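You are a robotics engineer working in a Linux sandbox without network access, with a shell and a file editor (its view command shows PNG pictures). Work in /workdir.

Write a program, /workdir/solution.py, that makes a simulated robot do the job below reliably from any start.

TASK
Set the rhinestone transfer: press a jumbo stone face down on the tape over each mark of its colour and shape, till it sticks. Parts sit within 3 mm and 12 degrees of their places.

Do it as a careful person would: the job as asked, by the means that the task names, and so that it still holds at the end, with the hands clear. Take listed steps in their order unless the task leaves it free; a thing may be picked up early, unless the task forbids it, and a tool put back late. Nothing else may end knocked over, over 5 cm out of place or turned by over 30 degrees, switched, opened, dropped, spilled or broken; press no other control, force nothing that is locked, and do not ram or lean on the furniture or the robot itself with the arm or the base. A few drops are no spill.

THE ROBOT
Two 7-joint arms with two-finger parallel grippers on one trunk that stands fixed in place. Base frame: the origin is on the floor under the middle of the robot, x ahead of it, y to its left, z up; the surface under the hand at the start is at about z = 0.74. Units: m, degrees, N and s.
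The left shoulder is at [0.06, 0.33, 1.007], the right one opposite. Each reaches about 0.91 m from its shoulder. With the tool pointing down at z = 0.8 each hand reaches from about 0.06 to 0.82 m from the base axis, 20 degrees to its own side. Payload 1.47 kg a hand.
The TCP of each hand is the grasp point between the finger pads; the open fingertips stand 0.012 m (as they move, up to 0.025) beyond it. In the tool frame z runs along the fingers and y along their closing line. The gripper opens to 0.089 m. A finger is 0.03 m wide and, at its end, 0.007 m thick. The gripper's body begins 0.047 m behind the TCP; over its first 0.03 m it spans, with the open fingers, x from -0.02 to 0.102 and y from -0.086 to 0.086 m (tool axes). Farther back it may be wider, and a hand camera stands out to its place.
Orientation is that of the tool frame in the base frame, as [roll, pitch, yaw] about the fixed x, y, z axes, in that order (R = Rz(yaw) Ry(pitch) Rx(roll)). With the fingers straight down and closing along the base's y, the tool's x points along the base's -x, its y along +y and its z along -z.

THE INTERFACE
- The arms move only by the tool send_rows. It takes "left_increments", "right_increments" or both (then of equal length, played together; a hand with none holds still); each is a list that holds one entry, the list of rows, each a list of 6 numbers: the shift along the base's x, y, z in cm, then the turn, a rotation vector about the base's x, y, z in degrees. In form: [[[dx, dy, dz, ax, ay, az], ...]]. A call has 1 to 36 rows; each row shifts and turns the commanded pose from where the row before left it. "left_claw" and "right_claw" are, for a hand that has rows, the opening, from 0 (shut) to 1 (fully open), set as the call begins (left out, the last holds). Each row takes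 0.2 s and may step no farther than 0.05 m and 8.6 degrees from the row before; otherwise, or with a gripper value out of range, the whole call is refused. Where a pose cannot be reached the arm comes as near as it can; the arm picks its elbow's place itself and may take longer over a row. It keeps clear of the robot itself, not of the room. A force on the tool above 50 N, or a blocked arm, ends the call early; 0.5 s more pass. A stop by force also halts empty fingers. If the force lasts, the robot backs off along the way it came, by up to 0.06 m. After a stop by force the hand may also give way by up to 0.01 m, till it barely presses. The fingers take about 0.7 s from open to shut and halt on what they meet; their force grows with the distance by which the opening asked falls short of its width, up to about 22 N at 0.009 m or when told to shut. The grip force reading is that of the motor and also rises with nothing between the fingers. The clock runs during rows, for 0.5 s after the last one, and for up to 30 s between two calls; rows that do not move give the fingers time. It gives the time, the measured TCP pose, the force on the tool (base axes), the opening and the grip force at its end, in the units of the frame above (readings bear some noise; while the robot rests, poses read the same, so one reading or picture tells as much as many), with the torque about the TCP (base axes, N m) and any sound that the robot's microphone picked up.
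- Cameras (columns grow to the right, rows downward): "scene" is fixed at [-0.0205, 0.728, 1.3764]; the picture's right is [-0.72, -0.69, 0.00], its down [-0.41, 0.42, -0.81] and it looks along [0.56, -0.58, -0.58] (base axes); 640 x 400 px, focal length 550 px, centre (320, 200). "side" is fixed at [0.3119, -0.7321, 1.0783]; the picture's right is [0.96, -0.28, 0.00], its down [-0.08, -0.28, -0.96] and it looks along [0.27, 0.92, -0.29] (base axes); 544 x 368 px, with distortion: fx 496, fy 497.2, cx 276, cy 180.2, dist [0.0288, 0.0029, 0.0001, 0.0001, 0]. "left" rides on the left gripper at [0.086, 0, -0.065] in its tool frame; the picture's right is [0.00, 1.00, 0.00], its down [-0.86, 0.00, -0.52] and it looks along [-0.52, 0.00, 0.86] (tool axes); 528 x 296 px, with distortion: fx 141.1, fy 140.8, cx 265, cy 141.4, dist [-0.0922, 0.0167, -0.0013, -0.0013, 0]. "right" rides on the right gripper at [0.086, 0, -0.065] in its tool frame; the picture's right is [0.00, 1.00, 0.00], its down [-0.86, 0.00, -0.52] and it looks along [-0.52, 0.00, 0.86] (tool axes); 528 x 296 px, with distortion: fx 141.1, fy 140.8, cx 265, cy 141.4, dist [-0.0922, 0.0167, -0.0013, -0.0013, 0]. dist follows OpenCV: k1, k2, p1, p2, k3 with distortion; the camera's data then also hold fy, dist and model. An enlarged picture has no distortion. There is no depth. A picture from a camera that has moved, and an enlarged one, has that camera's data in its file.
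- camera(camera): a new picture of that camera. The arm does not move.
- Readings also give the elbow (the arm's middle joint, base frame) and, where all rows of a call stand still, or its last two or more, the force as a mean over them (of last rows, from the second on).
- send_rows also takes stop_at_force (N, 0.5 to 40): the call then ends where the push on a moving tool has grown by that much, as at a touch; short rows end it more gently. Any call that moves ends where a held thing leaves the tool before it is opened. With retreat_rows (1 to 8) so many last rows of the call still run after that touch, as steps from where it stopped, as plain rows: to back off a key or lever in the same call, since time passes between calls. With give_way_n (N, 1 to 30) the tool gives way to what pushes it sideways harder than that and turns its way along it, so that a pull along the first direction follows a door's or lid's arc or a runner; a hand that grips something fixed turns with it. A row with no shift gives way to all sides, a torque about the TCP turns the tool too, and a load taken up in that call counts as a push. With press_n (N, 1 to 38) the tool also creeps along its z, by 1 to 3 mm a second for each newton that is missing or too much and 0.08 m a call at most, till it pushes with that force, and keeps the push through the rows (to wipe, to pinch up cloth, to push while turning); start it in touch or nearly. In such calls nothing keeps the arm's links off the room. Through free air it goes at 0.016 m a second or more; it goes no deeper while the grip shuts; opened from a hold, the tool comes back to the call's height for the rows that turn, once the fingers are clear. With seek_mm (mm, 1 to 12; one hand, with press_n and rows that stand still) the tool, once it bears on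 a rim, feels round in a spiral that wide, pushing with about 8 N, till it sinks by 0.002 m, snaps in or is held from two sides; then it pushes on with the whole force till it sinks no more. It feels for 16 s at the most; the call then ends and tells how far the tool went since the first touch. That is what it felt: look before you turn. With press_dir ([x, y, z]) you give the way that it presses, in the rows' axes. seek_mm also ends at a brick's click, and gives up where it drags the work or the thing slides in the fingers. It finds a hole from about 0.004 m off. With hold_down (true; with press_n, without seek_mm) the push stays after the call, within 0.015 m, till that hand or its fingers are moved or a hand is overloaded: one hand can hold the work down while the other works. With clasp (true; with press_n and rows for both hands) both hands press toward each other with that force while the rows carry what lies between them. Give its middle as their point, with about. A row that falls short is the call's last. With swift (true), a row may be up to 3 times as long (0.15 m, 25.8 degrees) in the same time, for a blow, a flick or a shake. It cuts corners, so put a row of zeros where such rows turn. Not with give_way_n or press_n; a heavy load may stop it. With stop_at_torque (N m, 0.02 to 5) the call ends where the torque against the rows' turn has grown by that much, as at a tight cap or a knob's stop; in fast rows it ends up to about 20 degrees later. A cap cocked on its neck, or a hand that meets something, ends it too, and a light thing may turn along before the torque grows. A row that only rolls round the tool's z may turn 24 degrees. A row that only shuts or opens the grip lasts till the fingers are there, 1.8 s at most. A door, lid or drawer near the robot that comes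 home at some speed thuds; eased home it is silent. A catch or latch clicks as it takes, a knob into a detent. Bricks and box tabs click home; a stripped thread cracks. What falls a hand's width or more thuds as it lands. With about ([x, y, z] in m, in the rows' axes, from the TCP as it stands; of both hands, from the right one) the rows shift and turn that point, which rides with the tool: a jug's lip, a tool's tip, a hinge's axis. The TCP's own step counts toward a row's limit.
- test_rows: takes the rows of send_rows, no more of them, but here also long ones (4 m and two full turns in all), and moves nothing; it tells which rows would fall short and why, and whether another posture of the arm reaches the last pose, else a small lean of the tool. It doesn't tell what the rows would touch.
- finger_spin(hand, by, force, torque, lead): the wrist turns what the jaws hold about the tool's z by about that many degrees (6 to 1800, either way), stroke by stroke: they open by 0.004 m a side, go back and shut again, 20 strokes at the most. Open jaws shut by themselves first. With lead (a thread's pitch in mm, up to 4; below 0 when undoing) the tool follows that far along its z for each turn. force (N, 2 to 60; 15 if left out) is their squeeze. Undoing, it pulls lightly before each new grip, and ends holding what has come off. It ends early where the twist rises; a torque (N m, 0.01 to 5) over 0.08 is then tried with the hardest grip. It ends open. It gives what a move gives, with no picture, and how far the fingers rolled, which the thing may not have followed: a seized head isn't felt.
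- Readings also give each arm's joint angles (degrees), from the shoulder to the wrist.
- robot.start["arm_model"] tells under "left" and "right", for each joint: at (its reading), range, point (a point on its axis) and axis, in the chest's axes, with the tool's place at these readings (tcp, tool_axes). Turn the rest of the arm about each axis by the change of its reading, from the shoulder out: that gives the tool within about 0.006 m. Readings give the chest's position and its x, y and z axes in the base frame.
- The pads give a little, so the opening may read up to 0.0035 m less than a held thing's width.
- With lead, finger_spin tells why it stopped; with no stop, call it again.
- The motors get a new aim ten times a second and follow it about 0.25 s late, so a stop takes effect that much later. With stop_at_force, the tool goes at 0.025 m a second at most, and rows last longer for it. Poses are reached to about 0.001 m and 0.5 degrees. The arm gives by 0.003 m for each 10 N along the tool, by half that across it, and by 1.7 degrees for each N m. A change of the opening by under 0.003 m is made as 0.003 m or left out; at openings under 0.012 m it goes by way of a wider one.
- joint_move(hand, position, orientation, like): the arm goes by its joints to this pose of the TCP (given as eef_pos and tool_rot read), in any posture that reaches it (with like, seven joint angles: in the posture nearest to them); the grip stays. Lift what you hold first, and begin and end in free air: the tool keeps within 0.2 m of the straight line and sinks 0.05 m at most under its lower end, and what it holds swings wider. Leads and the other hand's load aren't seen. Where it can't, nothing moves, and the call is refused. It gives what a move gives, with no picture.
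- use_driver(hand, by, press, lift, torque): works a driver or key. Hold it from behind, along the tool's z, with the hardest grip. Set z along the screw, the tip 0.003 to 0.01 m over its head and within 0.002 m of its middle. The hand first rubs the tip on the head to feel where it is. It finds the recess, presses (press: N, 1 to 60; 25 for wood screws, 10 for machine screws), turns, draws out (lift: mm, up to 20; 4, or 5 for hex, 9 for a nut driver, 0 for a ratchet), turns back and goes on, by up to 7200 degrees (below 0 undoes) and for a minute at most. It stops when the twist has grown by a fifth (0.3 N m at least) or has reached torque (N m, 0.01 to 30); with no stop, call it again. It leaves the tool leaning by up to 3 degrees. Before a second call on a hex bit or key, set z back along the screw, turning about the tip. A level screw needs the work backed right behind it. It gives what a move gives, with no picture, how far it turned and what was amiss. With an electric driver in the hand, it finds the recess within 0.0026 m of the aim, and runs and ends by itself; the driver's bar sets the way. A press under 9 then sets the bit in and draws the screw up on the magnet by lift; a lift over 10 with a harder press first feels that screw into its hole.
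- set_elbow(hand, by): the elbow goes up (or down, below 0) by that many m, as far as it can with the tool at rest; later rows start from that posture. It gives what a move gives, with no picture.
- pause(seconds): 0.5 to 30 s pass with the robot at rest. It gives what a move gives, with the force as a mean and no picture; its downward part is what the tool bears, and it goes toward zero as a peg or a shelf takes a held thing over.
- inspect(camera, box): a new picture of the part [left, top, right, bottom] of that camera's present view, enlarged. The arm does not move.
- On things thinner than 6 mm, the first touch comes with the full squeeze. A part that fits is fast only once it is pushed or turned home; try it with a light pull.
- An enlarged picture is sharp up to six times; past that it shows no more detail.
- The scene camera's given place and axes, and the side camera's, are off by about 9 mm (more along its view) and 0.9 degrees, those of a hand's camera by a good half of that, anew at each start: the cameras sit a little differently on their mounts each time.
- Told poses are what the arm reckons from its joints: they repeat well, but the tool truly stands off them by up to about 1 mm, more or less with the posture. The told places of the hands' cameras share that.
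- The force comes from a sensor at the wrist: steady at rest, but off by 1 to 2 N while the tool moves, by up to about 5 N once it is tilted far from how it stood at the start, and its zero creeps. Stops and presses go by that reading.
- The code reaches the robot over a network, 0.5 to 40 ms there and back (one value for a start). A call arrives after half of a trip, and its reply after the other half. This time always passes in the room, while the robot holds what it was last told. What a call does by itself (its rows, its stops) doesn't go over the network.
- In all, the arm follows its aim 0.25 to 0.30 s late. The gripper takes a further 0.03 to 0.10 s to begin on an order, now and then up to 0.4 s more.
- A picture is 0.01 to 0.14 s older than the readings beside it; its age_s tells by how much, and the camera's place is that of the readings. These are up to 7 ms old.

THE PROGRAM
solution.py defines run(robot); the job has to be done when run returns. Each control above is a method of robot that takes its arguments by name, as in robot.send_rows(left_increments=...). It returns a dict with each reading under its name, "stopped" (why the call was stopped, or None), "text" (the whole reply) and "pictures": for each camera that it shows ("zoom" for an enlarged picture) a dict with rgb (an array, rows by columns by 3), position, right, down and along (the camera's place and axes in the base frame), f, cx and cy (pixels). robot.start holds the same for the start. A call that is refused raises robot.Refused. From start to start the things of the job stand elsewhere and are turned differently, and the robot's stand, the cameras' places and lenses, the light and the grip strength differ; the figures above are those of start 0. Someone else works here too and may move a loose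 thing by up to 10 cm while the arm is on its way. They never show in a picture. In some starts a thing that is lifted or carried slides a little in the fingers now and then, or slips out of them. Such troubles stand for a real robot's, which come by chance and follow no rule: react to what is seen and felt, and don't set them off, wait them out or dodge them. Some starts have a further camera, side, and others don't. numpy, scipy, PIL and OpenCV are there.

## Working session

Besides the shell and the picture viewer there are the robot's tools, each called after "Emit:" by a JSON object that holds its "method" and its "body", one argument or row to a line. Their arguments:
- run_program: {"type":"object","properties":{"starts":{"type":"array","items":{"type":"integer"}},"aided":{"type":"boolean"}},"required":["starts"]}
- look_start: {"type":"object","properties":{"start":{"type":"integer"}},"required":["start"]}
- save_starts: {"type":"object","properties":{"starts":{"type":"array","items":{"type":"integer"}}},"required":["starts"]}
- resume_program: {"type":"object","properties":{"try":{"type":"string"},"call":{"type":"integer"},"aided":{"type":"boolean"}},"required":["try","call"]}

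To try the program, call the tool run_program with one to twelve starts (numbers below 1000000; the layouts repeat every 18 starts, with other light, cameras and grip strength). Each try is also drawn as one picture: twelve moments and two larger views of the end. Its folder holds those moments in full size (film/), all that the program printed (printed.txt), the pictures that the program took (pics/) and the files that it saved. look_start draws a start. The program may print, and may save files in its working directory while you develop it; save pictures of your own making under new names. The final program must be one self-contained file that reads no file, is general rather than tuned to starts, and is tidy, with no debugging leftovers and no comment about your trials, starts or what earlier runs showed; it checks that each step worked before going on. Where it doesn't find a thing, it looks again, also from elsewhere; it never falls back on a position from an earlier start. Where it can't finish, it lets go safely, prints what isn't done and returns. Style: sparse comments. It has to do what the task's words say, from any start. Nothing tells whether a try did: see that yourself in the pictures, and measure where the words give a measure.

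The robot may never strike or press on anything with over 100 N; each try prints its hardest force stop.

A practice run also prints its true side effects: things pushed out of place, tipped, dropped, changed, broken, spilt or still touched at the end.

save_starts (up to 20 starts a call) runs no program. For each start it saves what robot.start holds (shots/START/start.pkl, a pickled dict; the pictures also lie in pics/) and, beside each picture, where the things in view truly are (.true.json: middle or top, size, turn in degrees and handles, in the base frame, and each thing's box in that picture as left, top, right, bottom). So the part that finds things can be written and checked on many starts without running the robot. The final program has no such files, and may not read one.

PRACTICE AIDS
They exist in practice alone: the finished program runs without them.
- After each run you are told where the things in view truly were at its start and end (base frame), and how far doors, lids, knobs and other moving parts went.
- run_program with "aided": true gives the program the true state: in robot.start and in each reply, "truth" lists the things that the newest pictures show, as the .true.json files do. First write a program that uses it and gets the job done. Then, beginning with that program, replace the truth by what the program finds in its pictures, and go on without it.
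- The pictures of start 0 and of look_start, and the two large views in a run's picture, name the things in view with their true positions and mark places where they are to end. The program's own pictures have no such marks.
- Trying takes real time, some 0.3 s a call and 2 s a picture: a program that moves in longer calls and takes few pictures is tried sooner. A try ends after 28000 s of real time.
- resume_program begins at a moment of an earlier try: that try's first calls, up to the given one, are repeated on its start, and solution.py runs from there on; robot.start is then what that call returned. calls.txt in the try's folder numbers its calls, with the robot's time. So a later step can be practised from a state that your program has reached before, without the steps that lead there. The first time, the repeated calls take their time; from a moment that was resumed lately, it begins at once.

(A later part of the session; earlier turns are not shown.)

View /workdir/v/m0.png

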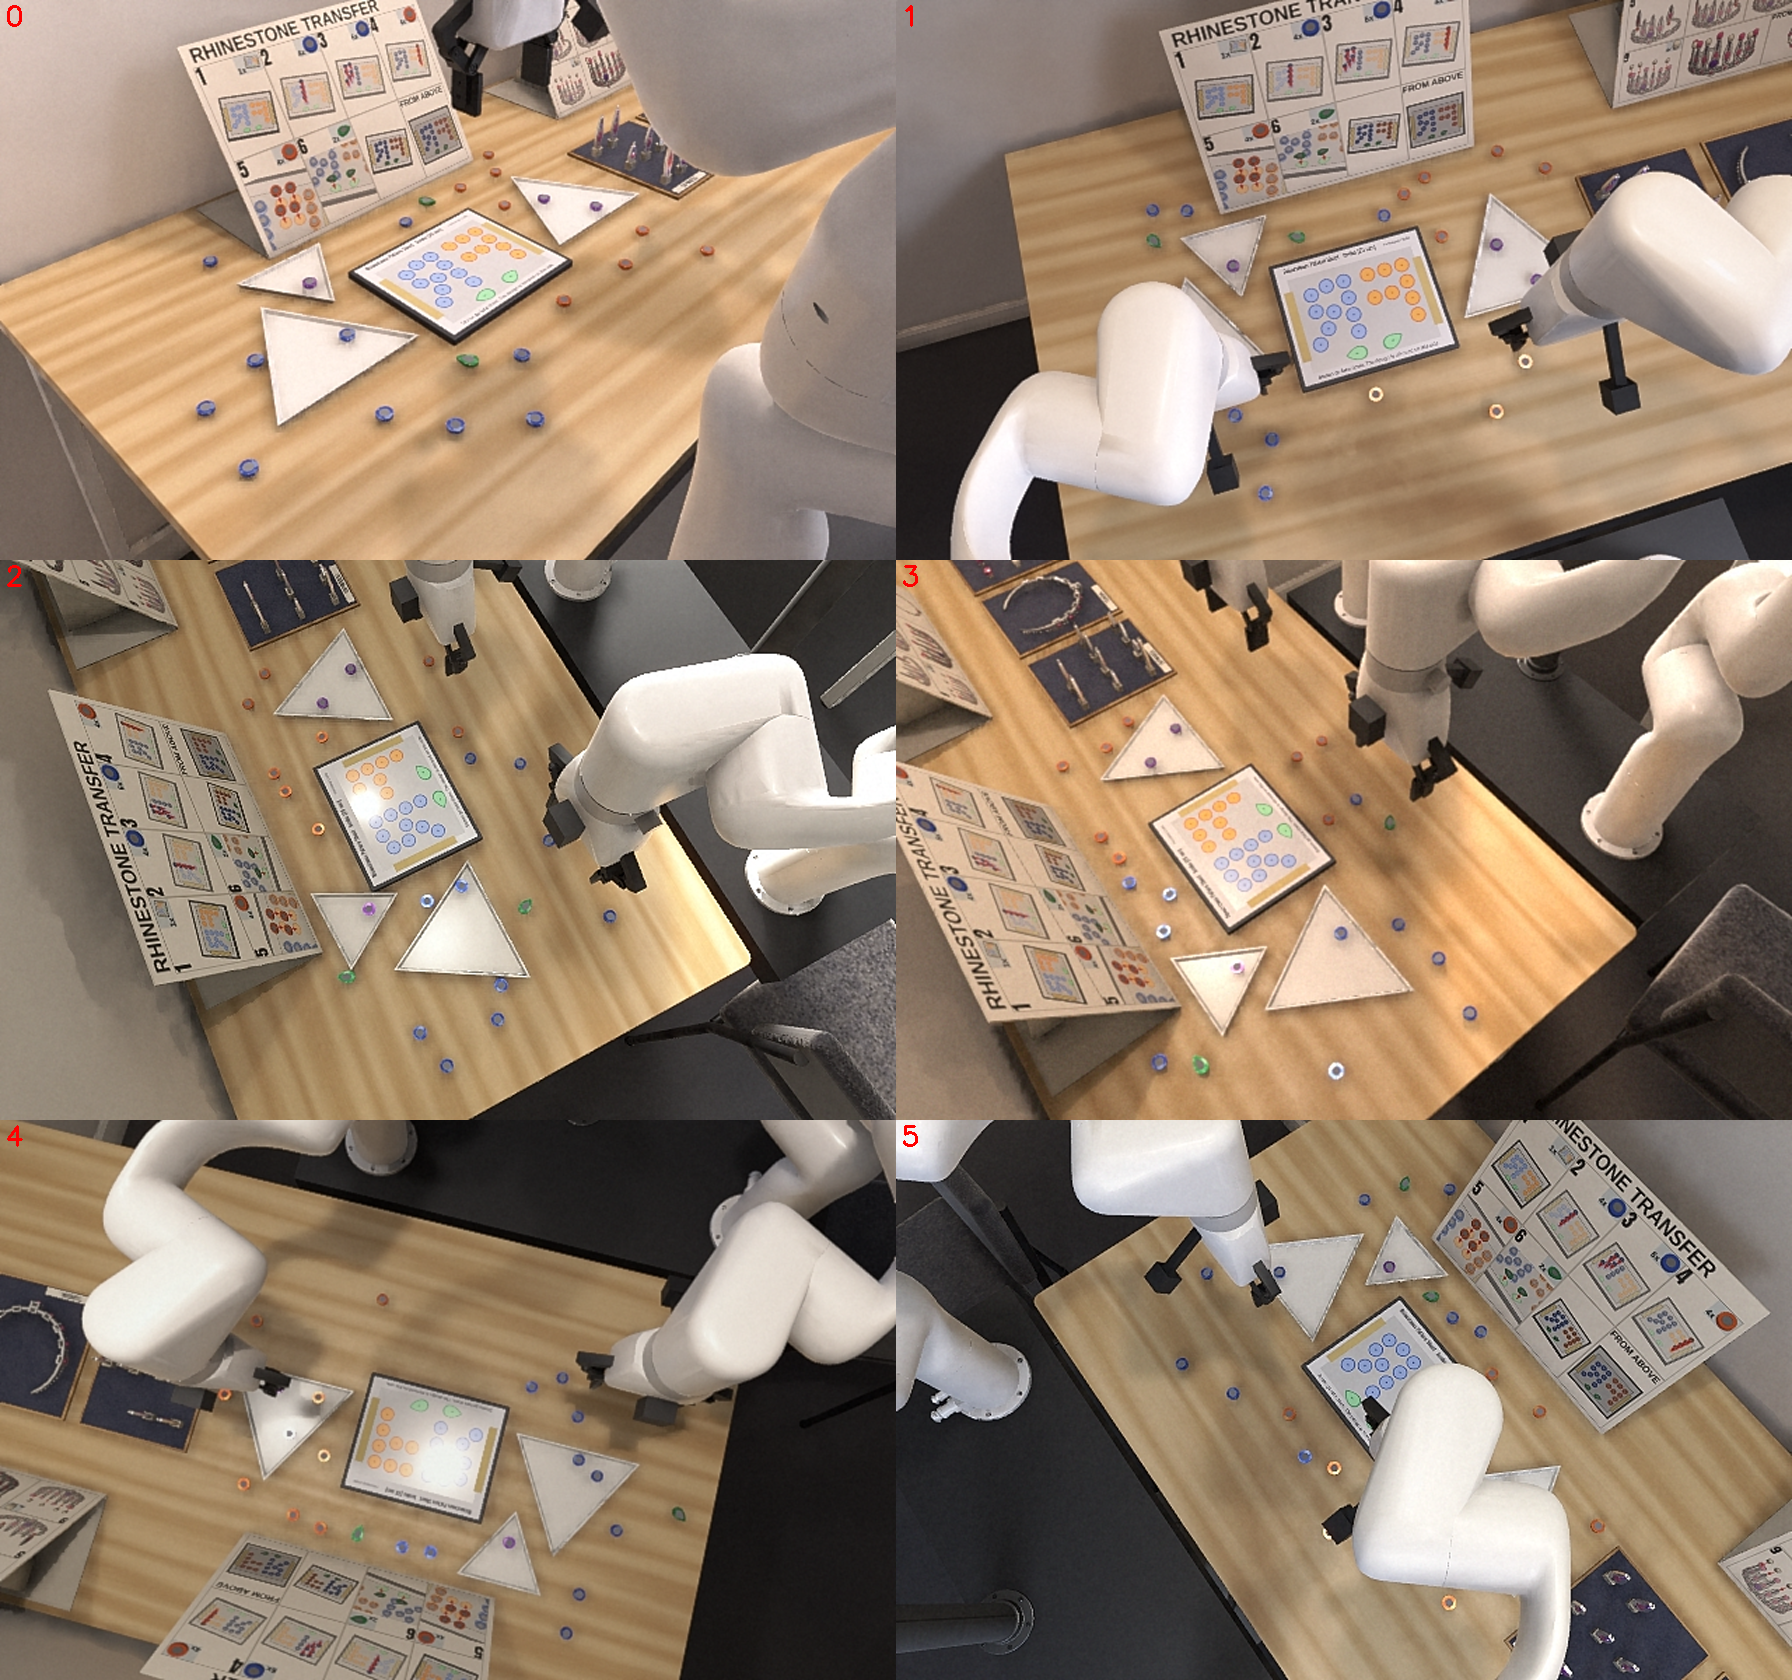

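View /workdir/v/m1.png

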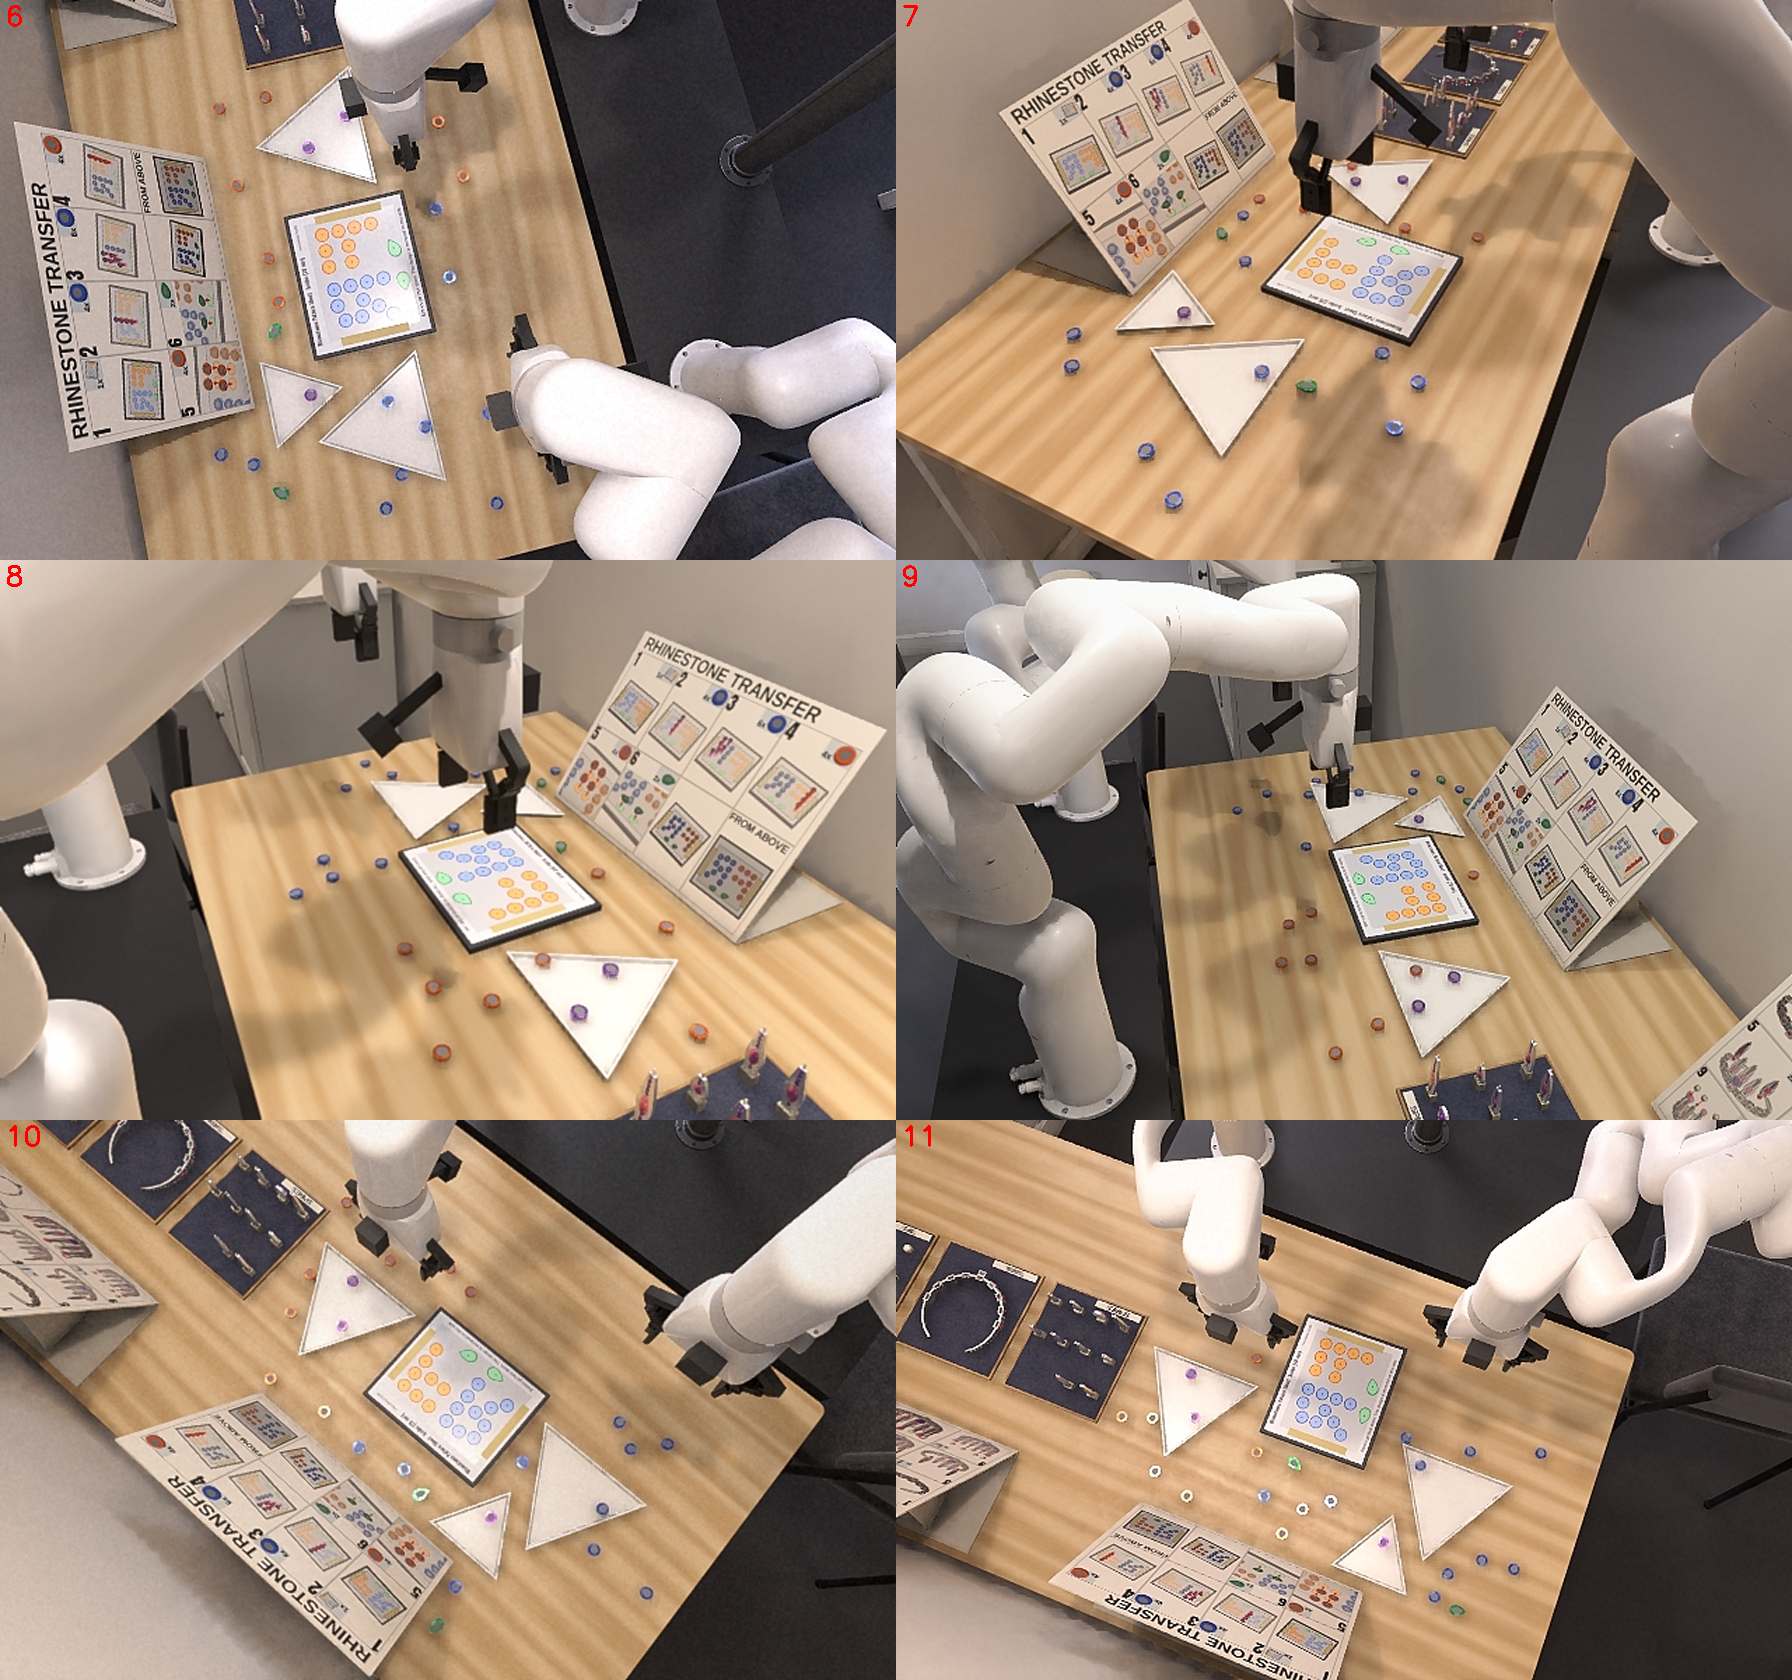

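View /workdir/v/m2.png

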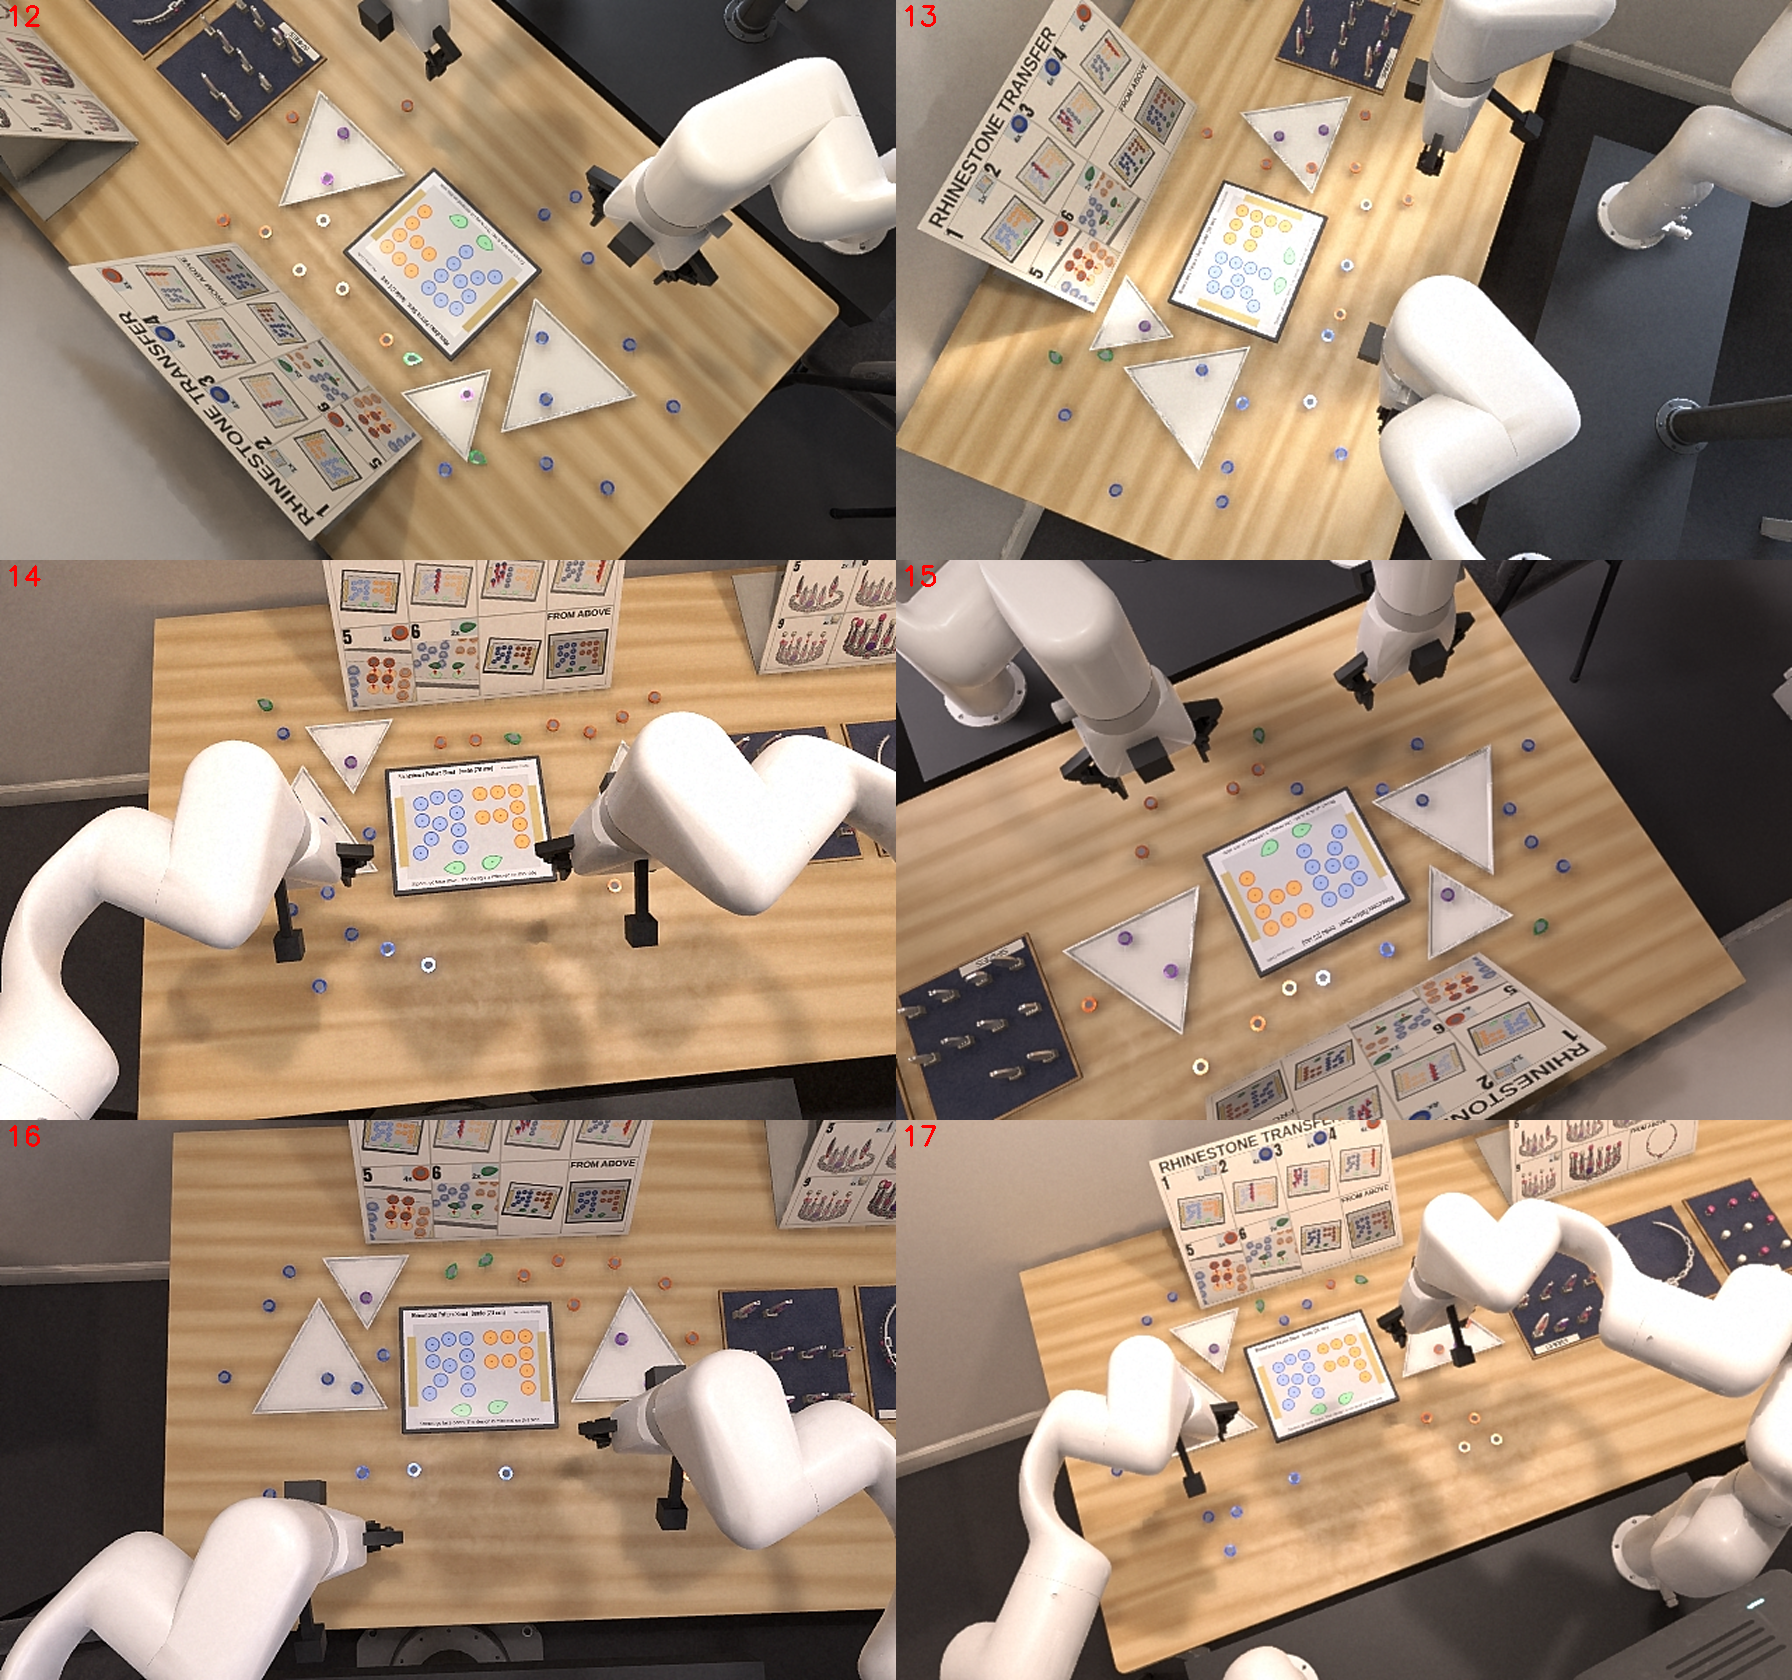

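```bash
cd /workdir; cat > solution.py <<'E'
import numpy as np, time, pickle
from scipy.spatial.transform import Rotation as Rot

def run(robot):
    st = robot.start
    print([k for k in st], st.get('truth'))
    last = st
    log = []
    def go(hand, p, R=None, claw=None):
        nonlocal last
        p0 = np.array(last[hand+'_eef_pos']); R0 = Rot.from_euler('xyz', last[hand+'_tool_rot'], degrees=True)
        rv = (R*R0.inv()).as_rotvec(degrees=True) if R is not None else np.zeros(3)
        d = np.array(p)-p0
        n = int(max(1, np.ceil(np.linalg.norm(d)/0.04), np.ceil(np.linalg.norm(rv)/8)))
        kw = {hand+'_increments': [[list(map(float, np.r_[d*100/n, rv/n]))]*n]}
        if claw is not None: kw[hand+'_claw'] = claw
        t=time.time()
        last = robot.send_rows(**kw)
        print('---', time.time()-t, list(last), list(last['pictures'])); print(last['text'])
    def shot(name, box=None):
        t=time.time()
        r = robot.inspect(camera=name, box=box) if box else robot.camera(camera=name)
        print('shot', time.time()-t, list(r), {k: {a: (b if a != 'rgb' else b.shape) for a, b in v.items()} for k, v in r['pictures'].items()})
        print(r['text'])
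    down = Rot.from_euler('xyz', [180, 0, 180], degrees=True)
    shot('scene', [130, 0, 345, 190])
    shot('side', [350, 50, 544, 265])
    shot('scene', [240, 140, 420, 255])
    go('left', [0.55, 0.085, 0.90], down)
    shot('left')
    shot('left', [160, 20, 370, 190])
    go('left', [0.60, 0.085, 0.83], down, 0.3)
    shot('left')
    shot('left', [160, 20, 370, 190])
    shot('side', [200, 80, 360, 260])
    go('left', [0.45, 0.2, 0.80], down, 0.0)
    shot('left')
    shot('left', [200, 60, 330, 190])
    shot('side', [150, 100, 260, 230])
    go('left', [0.45, 0.2, 0.95], down, 0.0)
    go('left', [0.66, 0.13, 0.97], Rot.from_euler('y', -25, degrees=True)*down, 1.0)
    shot('left')
    shot('left', [130, 20, 400, 200])
E
```

```text
(no output)
```

Emit:
{"method": "run_program", "body": {
  "starts": [0],
  "aided": true
}}

```text
start 0: the program ran to its end; ended at 10 s after 18 calls; force stops 0; side effects: none; picture: runs/002_start0/film.png
truly, at the start (base frame, m): pattern board middle [0.565, 0.085, 0.746], turned -90.0 degrees; jumbo orange stone middle [0.422, 0.043, 0.744], turned 66.0 degrees; jumbo orange stone middle [0.765, -0.195, 0.744], turned 132.0 degrees; jumbo orange stone middle [0.635, -0.086, 0.744], turned 88.0 degrees; jumbo orange stone middle [0.72, -0.077, 0.744], turned -96.0 degrees; jumbo orange stone middle [0.348, -0.196, 0.744], turned 41.0 degrees; jumbo orange stone middle [0.412, -0.084, 0.744], turned 87.0 degrees; jumbo orange stone middle [0.715, -0.157, 0.744], turned 136.0 degrees; jumbo orange stone middle [0.443, -0.176, 0.744], turned 71.0 degrees; jumbo blue stone middle [0.609, 0.391, 0.744], turned 7.0 degrees; jumbo blue stone middle [0.317, 0.233, 0.744], turned 140.0 degrees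; jumbo blue stone middle [0.394, 0.163, 0.744], turned 104.0 degrees; jumbo blue stone middle [0.438, 0.342, 0.744], turned -88.0 degrees; jumbo blue stone middle [0.48, 0.488, 0.744], turned -2.0 degrees; jumbo blue stone middle [0.372, 0.301, 0.744], turned -106.0 degrees; jumbo blue stone middle [0.565, 0.289, 0.748], turned -15.0 degrees
truly, at the end (base frame, m): pattern board middle [0.565, 0.085, 0.746], turned -90.0 degrees; jumbo orange stone middle [0.422, 0.043, 0.744], turned 66.0 degrees; jumbo orange stone middle [0.765, -0.195, 0.744], turned 132.0 degrees; jumbo orange stone middle [0.635, -0.086, 0.744], turned 88.0 degrees; jumbo orange stone middle [0.72, -0.077, 0.744], turned -96.0 degrees; jumbo orange stone middle [0.348, -0.196, 0.744], turned 41.0 degrees; jumbo orange stone middle [0.412, -0.084, 0.744], turned 87.0 degrees; jumbo orange stone middle [0.715, -0.157, 0.744], turned 136.0 degrees; jumbo orange stone middle [0.443, -0.176, 0.744], turned 71.0 degrees; jumbo blue stone middle [0.609, 0.391, 0.744], turned 7.0 degrees; jumbo blue stone middle [0.317, 0.233, 0.744], turned 140.0 degrees; jumbo blue stone middle [0.394, 0.163, 0.744], turned 104.0 degrees; jumbo blue stone middle [0.438, 0.342, 0.744], turned -88.0 degrees; jumbo blue stone middle [0.48, 0.488, 0.744], turned -2.0 degrees; jumbo blue stone middle [0.372, 0.301, 0.744], turned -106.0 degrees; jumbo blue stone middle [0.565, 0.289, 0.748], turned -15.0 degrees
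force: [-0.3, -0.1, -0.1]
right_ft_torque: [0.02, -0.04, 0.0]
right_opening: 0.0887
right_gripper_force: 0.0
right_joint angles: [82.9, -22.7, -51.9, 125.1, -18.8, 70.4, -140.2]
right_elbow: [0.0912, -0.4181, 1.2899]
left joints allow a turn about the tool's z of: [20.0, -330.0]
chest position: [0.0001, 0.0001, 1.007]
chest axes: [[1.0, 0.0, 0.0], [0.0, 1.0, 0.0], [0.0, 0.0, 1.0]]
--- 1.1543726921081543 ['stopped', 'text', 't', 'left_eef_pos', 'left_tool_rot', 'left_wrist_force', 'left_ft_torque', 'left_opening', 'left_gripper_force', 'left_joint angles', 'left_elbow', 'right_eef_pos', 'right_tool_rot', 'right_wrist_force', 'right_ft_torque', 'right_opening', 'right_gripper_force', 'right_joint angles', 'right_elbow', "left joints allow a turn about the tool's z of", 'chest position', 'chest axes', 'truth', 'pictures'] []
t: 9.8
left_eef_pos: [0.6604, 0.1293, 0.9699]
left_tool_rot: [-179.9, 24.8, -179.8]
left_wrist_force: [-0.1, -0.1, 0.3]
left_ft_torque: [0.01, -0.01, 0.01]
left_opening: 0.0887
left_gripper_force: 0.0
left_joint angles: [55.9, 20.2, -39.3, 104.7, 6.8, 36.1, -163.6]
left_elbow: [0.1661, 0.2339, 1.2679]
right_eef_pos: [0.4319, -0.1661, 0.9975]
right_tool_rot: [180.0, 0.0, -180.0]
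right_wrist_force: [-0.1, 0.1, -0.1]
right_ft_torque: [-0.02, -0.02, -0.01]
right_opening: 0.0887
right_gripper_force: 0.1
right_joint angles: [82.9, -22.7, -51.8, 125.1, -18.8, 70.4, -140.2]
right_elbow: [0.0912, -0.4181, 1.2899]
left joints allow a turn about the tool's z of: [20.0, -360.0]
chest position: [0.0002, 0.0001, 1.007]
chest axes: [[1.0, -0.0001, 0.0], [0.0001, 1.0, 0.0], [0.0, 0.0, 1.0]]
shot 0.36220288276672363 ['stopped', 'text', 'taken', 'truth', 'pictures'] {'left': {'position': array([0.555 , 0.1293, 0.9924]), 'right': array([-0.0014,  1.    , -0.0011]), 'down': array([0.5591, 0.0017, 0.8291]), 'along': array([ 8.291e-01,  5.000e-04, -5.591e-01]), 'f': 141.1, 'cx': 265.0, 'cy': 141.4, 'fy': 140.8, 'dist': array([-0.0922,  0.0167, -0.0013, -0.0013,  0.    ]), 'model': 'radial', 'age_s': 0.107, 'rgb': (296, 528, 3)}}
taken
shot 0.28614282608032227 ['stopped', 'text', '1.46 times; it has an f, cx and cy of its own', 'truth', 'pictures'] {'zoom': {'position': array([0.555 , 0.1293, 0.9923]), 'right': array([-0.0014,  1.    , -0.001 ]), 'down': array([0.5588, 0.0016, 0.8293]), 'along': array([ 8.293e-01,  6.000e-04, -5.588e-01]), 'f': 205.6, 'cx': 262.5, 'cy': 201.0, 'age_s': 0.127, 'rgb': (296, 528, 3)}}
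1.46 times; it has an f, cx and cy of its own
```

Emit:
{"method": "look_start", "body": {
  "start": 7
}}

```text
t: 0.0
left_eef_pos: [0.4327, 0.1648, 1.0581]
left_tool_rot: [-179.9, 0.0, -179.9]
left_wrist_force: [0.0, 0.0, 0.0]
left_ft_torque: [0.0, 0.0, 0.0]
left_opening: 0.0888
left_gripper_force: 0.0
left_joint angles: [39.8, -14.4, -14.0, 116.6, -3.4, 77.4, -152.9]
left_elbow: [0.0501, 0.3551, 1.303]
right_eef_pos: [0.4176, -0.2003, 1.0474]
right_tool_rot: [180.0, 0.0, 179.9]
right_wrist_force: [0.0, 0.0, 0.0]
right_ft_torque: [0.0, 0.0, 0.0]
right_opening: 0.0888
right_gripper_force: 0.0
right_joint angles: [80.8, -31.7, -47.7, 121.9, -23.2, 81.5, -138.5]
right_elbow: [0.078, -0.4591, 1.2748]
chest position: [0.0001, 0.0002, 1.007]
chest axes: [[1.0, -0.0002, 0.0], [0.0002, 1.0, 0.0], [0.0, 0.0, 1.0]]
pictures: runs/003_start7/pics/000_scene.png, runs/003_start7/pics/000_right.png, runs/003_start7/pics/000_left.png, runs/003_start7/pics/000_side.png
```

```bash
cd /workdir; ls runs/002_start0 runs/002_start0/pics runs/002_start0/film; cat runs/002_start0/calls.txt; grep -v '^right\|^chest' runs/002_start0/printed.txt | cut -c1-700 | head -90
```

```text
runs/002_start0:
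calls.txt
film
film.png
pics
printed.txt
solution.py

runs/002_start0/film:
00_0s.png
01_0s.png
02_0s.png
03_6s.png
04_6s.png
05_6s.png
06_6s.png
07_6s.png
08_6s.png
09_10s.png
10_10s.png
11_10s.png

runs/002_start0/pics:
000_left.json
000_left.png
000_right.json
000_right.png
000_scene.json
000_scene.png
000_side.json
000_side.png
001_zoom.json
001_zoom.png
002_zoom.json
002_zoom.png
003_zoom.json
003_zoom.png
005_left.json
005_left.png
006_zoom.json
006_zoom.png
008_left.json
008_left.png
009_zoom.json
009_zoom.png
010_zoom.json
010_zoom.png
013_left.json
013_left.png
014_zoom.json
014_zoom.png
015_zoom.json
015_zoom.png
018_left.json
018_left.png
019_zoom.json
019_zoom.png
1 0.0 s inspect
2 0.1 s inspect
3 0.1 s inspect
4 2.9 s send_rows
5 2.9 s camera
6 2.9 s inspect
7 4.0 s send_rows
8 4.1 s camera
9 4.1 s inspect
10 4.1 s inspect
11 5.7 s send_rows
12 5.7 s camera
13 5.7 s inspect
14 5.7 s inspect
15 7.9 s send_rows
16 9.8 s send_rows
17 9.8 s camera
18 9.8 s inspect
['stopped', 'text', 't', 'left_eef_pos', 'left_tool_rot', 'left_wrist_force', 'left_ft_torque', 'left_opening', 'left_gripper_force', 'left_joint angles', 'left_elbow', 'right_eef_pos', 'right_tool_rot', 'right_wrist_force', 'right_ft_torque', 'right_opening', 'right_gripper_force', 'right_joint angles', 'right_elbow', 'chest position', 'chest axes', 'truth', 'pictures', 'arm_model'] [{'name': 'pattern board', 'centre': [0.565, 0.085, 0.746], 'size': [0.24, 0.2, 0.012], 'yaw': -90.0, 'tilt': 0, 'foot_top_z': [0.74, 0.752]}, {'name': 'jumbo orange stone', 'centre': [0.422, 0.043, 0.744], 'size': [0.02, 0.02, 0.009], 'yaw': 66.0, 'tilt': 0, 'foot_top_z': [0.74, 0.749]}, {'name': 'jumbo orange 
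shot 0.5143764019012451 ['stopped', 'text', '2.11 times; it has an f, cx and cy of its own', 'truth', 'pictures'] {'zoom': {'position': array([-0.0205,  0.728 ,  1.3764]), 'right': array([-0.7193, -0.6947,  0.    ]), 'down': array([-0.4059,  0.4203, -0.8115]), 'along': array([ 0.5638, -0.5837, -0.5843]), 'f': 1156.8, 'cx': 493.7, 'cy': 421.1, 'age_s': 0.114, 'rgb': (400, 640, 3)}}
2.11 times; it has an f, cx and cy of its own
shot 0.5021014213562012 ['stopped', 'text', '1.73 times; it has an f, cx and cy of its own', 'truth', 'pictures'] {'zoom': {'position': array([ 0.3119, -0.7321,  1.0783]), 'right': array([ 0.9599, -0.2802,  0.    ]), 'down': array([-0.082 , -0.2808, -0.9563]), 'along': array([ 0.268 ,  0.918 , -0.2925]), 'f': 860.2, 'cx': 66.8, 'cy': 224.6, 'age_s': 0.124, 'rgb': (371, 544, 3)}}
1.73 times; it has an f, cx and cy of its own
shot 0.34236788749694824 ['stopped', 'text', '3.48 times; it has an f, cx and cy of its own', 'truth', 'pictures'] {'zoom': {'position': array([-0.0205,  0.728 ,  1.3764]), 'right': array([-0.7193, -0.6947,  0.    ]), 'down': array([-0.4059,  0.4203, -0.8115]), 'along': array([ 0.5638, -0.5837, -0.5843]), 'f': 1911.3, 'cx': 285.2, 'cy': 208.7, 'age_s': 0.097, 'rgb': (400, 640, 3)}}
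3.48 times; it has an f, cx and cy of its own
--- 1.7650997638702393 ['stopped', 'text', 't', 'left_eef_pos', 'left_tool_rot', 'left_wrist_force', 'left_ft_torque', 'left_opening', 'left_gripper_force', 'left_joint angles', 'left_elbow', 'right_eef_pos', 'right_tool_rot', 'right_wrist_force', 'right_ft_torque', 'right_opening', 'right_gripper_force', 'right_joint angles', 'right_elbow', "left joints allow a turn about the tool's z of", 'chest position', 'chest axes', 'truth', 'pictures'] []
t: 2.9
left_eef_pos: [0.5495, 0.0845, 0.9004]
left_tool_rot: [-180.0, 0.0, 180.0]
left_wrist_force: [-0.1, -0.1, 0.1]
left_ft_torque: [0.01, 0.01, 0.0]
left_opening: 0.0887
left_gripper_force: 0.1
left_joint angles: [61.0, 22.9, -39.2, 104.2, 16.7, 58.8, -164.7]
left_elbow: [0.1618, 0.213, 1.2609]
left joints allow a turn about the tool's z of: [10.0, -360.0]
shot 0.3766477108001709 ['stopped', 'text', 'taken', 'truth', 'pictures'] {'left': {'position': array([0.4637, 0.0843, 0.965 ]), 'right': array([9.e-04, 1.e+00, 3.e-04]), 'down': array([ 0.8554, -0.0009,  0.518 ]), 'along': array([ 5.181e-01, -3.000e-04, -8.554e-01]), 'f': 141.1, 'cx': 265.0, 'cy': 141.4, 'fy': 140.8, 'dist': array([-0.0922,  0.0167, -0.0013, -0.0013,  0.    ]), 'model': 'radial', 'age_s': 0.102, 'rgb': (296, 528, 3)}}
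taken
shot 0.27050161361694336 ['stopped', 'text', '1.58 times; it has an f, cx and cy of its own', 'truth', 'pictures'] {'zoom': {'position': array([0.4637, 0.0843, 0.965 ]), 'right': array([9.e-04, 1.e+00, 2.e-04]), 'down': array([ 0.8553, -0.0009,  0.5181]), 'along': array([ 5.181e-01, -3.000e-04, -8.553e-01]), 'f': 222.5, 'cx': 262.9, 'cy': 213.8, 'age_s': 0.122, 'rgb': (296, 528, 3)}}
1.58 times; it has an f, cx and cy of its own
--- 0.7604758739471436 ['stopped', 'text', 't', 'left_eef_pos', 'left_tool_rot', 'left_wrist_force', 'left_ft_torque', 'left_opening', 'left_gripper_force', 'left_joint angles', 'left_elbow', 'right_eef_pos', 'right_tool_rot', 'right_wrist_force', 'right_ft_torque', 'right_opening', 'right_gripper_force', 'right_joint angles', 'right_elbow', "left joints allow a turn about the tool's z of", 'chest position', 'chest axes', 'truth', 'pictures'] []
t: 4.0
left_eef_pos: [0.6006, 0.085, 0.8304]
left_tool_rot: [179.9, -0.1, 180.0]
left_wrist_force: [0.2, -0.5, -0.1]
left_ft_torque: [0.07, 0.01, 0.01]
left_opening: 0.0267
left_gripper_force: 0.1
left_joint angles: [51.3, 36.9, -33.0, 95.0, 23.4, 55.2, -170.1]
left_elbow: [0.215, 0.1832, 1.2149]
left joints allow a turn about the tool's z of: [10.0, -360.0]
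shot 0.3128952980041504 ['stopped', 'text', 'taken', 'truth', 'pictures'] {'left': {'position': array([0.5145, 0.0849, 0.8945]), 'right': array([0.0014, 1.    , 0.0021]), 'down': array([ 0.8565, -0.0023,  0.5162]), 'along': array([ 0.5162,  0.0011, -0.8565]), 'f': 141.1, 'cx': 265.0, 'cy': 141.4, 'fy': 140.8, 'dist': array([-0.0922,  0.0167, -0.0013, -0.0013,  0.    ]), 'model': 'radial', 'age_s': 0.101, 'rgb': (296, 528, 3)}}
taken
shot 0.2725679874420166 ['stopped', 'text', '1.58 times; it has an f, cx and cy of its own', 'truth', 'pictures'] {'zoom': {'position': array([0.5144, 0.085 , 0.8943]), 'right': array([0.0013, 1.    , 0.0022]), 'down': array([ 0.8566, -0.0023,  0.516 ]), 'along': array([ 0.516 ,  0.0013, -0.8566]), 'f': 222.5, 'cx': 262.9, 'cy': 213.8, 'age_s': 0.098, 'rgb': (296, 528, 3)}}
1.58 times; it has an f, cx and cy of its own
shot 0.3736419677734375 ['stopped', 'text', '2.07 times; it has an f, cx and cy of its own', 'truth', 'pictures'] {'zoom': {'position': array([ 0.3119, -0.7321,  1.0783]), 'right': array([ 0.9599, -0.2802,  0.    ]), 'down': array([-0.082 , -0.2808, -0.9563]), 'along': array([ 0.268 ,  0.918 , -0.2925]), 'f': 1026.2, 'cx': 263.7, 'cy': 206.5, 'age_s': 0.104, 'rgb': (371, 544, 3)}}
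2.07 times; it has an f, cx and cy of its own
--- 1.162693977355957 ['stopped', 'text', 't', 'left_eef_pos', 'left_tool_rot', 'left_wrist_force', 'left_ft_torque', 'left_opening', 'left_gripper_force', 'left_joint angles', 'left_elbow', 'right_eef_pos', 'right_tool_rot', 'right_wrist_force', 'right_ft_torque', 'right_opening', 'right_gripper_force', 'right_joint angles', 'right_elbow', "left joints allow a turn about the tool's z of", 'chest position', 'chest axes', 'truth', 'pictures'] []
t: 5.7
left_eef_pos: [0.4494, 0.2005, 0.7993]
left_tool_rot: [-179.9, 0.2, 179.9]
left_wrist_force: [-0.1, 0.2, -0.3]
left_ft_torque: [-0.02, -0.01, -0.01]
left_opening: 0.0
left_gripper_force: 17.7
left_joint angles: [57.9, 8.0, -38.8, 141.1, 9.3, 32.8, -168.5]
left_elbow: [0.1309, 0.279, 1.291]
left joints allow a turn about the tool's z of: [10.0, -360.0]
shot 0.4368772506713867 ['stopped', 'text', 'taken', 'truth', 'pictures'] {'left': {'position': array([0.3632, 0.2003, 0.8636]), 'right': array([ 0.0023,  1.    , -0.0015]), 'down': array([ 0.8539, -0.0011,  0.5206]), 'along': array([ 0.5206, -0.0025, -0.8539]), 'f': 141.1, 'cx': 265.0, 'cy': 141.4, 'fy': 140.8, 'dist': array([-0.0922,  0.0167, -0.0013, -0.0013,  0.    ]), 'model': 'radial', 'age_s': 0.12, 'rgb': (296, 528, 3)}}
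taken
shot 0.25966835021972656 ['stopped', 'text', '2.18 times; it has an f, cx and cy of its own', 'truth', 'pictures'] {'zoom': {'position': array([0.3633, 0.2003, 0.8637]), 'right': array([ 0.0021,  1.    , -0.0014]), 'down': array([ 0.8541, -0.001 ,  0.5202]), 'along': array([ 0.5202, -0.0022, -0.8541]), 'f': 307.1, 'cx': 263.3, 'cy': 186.3, 'age_s': 0.117, 'rgb': (296, 528, 3)}}
2.18 times; it has an f, cx and cy of its own
shot 0.3508307933807373 ['stopped', 'text', '2.86 times; it has an f, cx and cy of its own', 'truth', 'pictures'] {'zoom': {'position': array([ 0.3119, -0.7321,  1.0783]), 'right': array([ 0.9599, -0.2802,  0.    ]), 'down': array([-0.082 , -0.2808, -0.9563]), 'along': array([ 0.268 ,  0.918 , -0.2925]), 'f': 1420.2, 'cx': 474.9, 'cy': 228.9, 'age_s': 0.123, 'rgb': (371, 544, 3)}}
2.86 times; it has an f, cx and cy of its own
--- 1.4859609603881836 ['stopped', 'text', 't', 'left_eef_pos', 'left_tool_rot', 'left_wrist_force', 'left_ft_torque', 'left_opening', 'left_gripper_force', 'left_joint angles', 'left_elbow', 'right_eef_pos', 'right_tool_rot', 'right_wrist_force', 'right_ft_torque', 'right_opening', 'right_gripper_force', 'right_joint angles', 'right_elbow', "left joints allow a turn about the tool's z of", 'chest position', 'chest axes', 'truth', 'pictures'] []
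t: 7.9
left_eef_pos: [0.4509, 0.1998, 0.9496]
left_tool_rot: [-180.0, 0.1, 180.0]
left_wrist_force: [0.0, 0.0, -0.2]
left_ft_torque: [0.0, 0.0, -0.01]
left_opening: 0.0
left_gripper_force: 18.1
left_joint angles: [60.0, -12.8, -39.4, 130.4, -9.4, 59.9, -154.0]
left_elbow: [0.0761, 0.3689, 1.302]
left joints allow a turn about the tool's z of: [20.0, -330.0]
--- 1.1543726921081543 ['stopped', 'text', 't', 'left_eef_pos', 'left_tool_rot', 'left_wrist_force', 'left_ft_torque', 'left_opening', 'left_gripper_force', 'left_joint angles', 'left_elbow', 'right_eef_pos', 'right_tool_rot', 'right_wrist_force', 'right_ft_torque', 'right_opening', 'right_gripper_force', 'right_joint angles', 'right_elbow', "left joints allow a turn about the tool's z of", 'chest position', 'chest axes', 'truth', 'pictures'] []
t: 9.8
left_eef_pos: [0.6604, 0.1293, 0.9699]
left_tool_rot: [-179.9, 24.8, -179.8]
left_wrist_force: [-0.1, -0.1, 0.3]
left_ft_torque: [0.01, -0.01, 0.01]
left_opening: 0.0887
left_gripper_force: 0.0
left_joint angles: [55.9, 20.2, -39.3, 104.7, 6.8, 36.1, -163.6]
left_elbow: [0.1661, 0.2339, 1.2679]
left joints allow a turn about the tool's z of: [20.0, -360.0]
shot 0.36220288276672363 ['stopped', 'text', 'taken', 'truth', 'pictures'] {'left': {'position': array([0.555 , 0.1293, 0.9924]), 'right': array([-0.0014,  1.    , -0.0011]), 'down': array([0.5591, 0.0017, 0.8291]), 'along': array([ 8.291e-01,  5.000e-04, -5.591e-01]), 'f': 141.1, 'cx': 265.0, 'cy': 141.4, 'fy': 140.8, 'dist': array([-0.0922,  0.0167, -0.0013, -0.0013,  0.    ]), 'model': 'radial', 'age_s': 0.107, 'rgb': (296, 528, 3)}}
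taken
shot 0.28614282608032227 ['stopped', 'text', '1.46 times; it has an f, cx and cy of its own', 'truth', 'pictures'] {'zoom': {'position': array([0.555 , 0.1293, 0.9923]), 'right': array([-0.0014,  1.    , -0.001 ]), 'down': array([0.5588, 0.0016, 0.8293]), 'along': array([ 8.293e-01,  6.000e-04, -5.588e-01]), 'f': 205.6, 'cx': 262.5, 'cy': 201.0, 'age_s': 0.127, 'rgb': (296, 528, 3)}}
1.46 times; it has an f, cx and cy of its own
```

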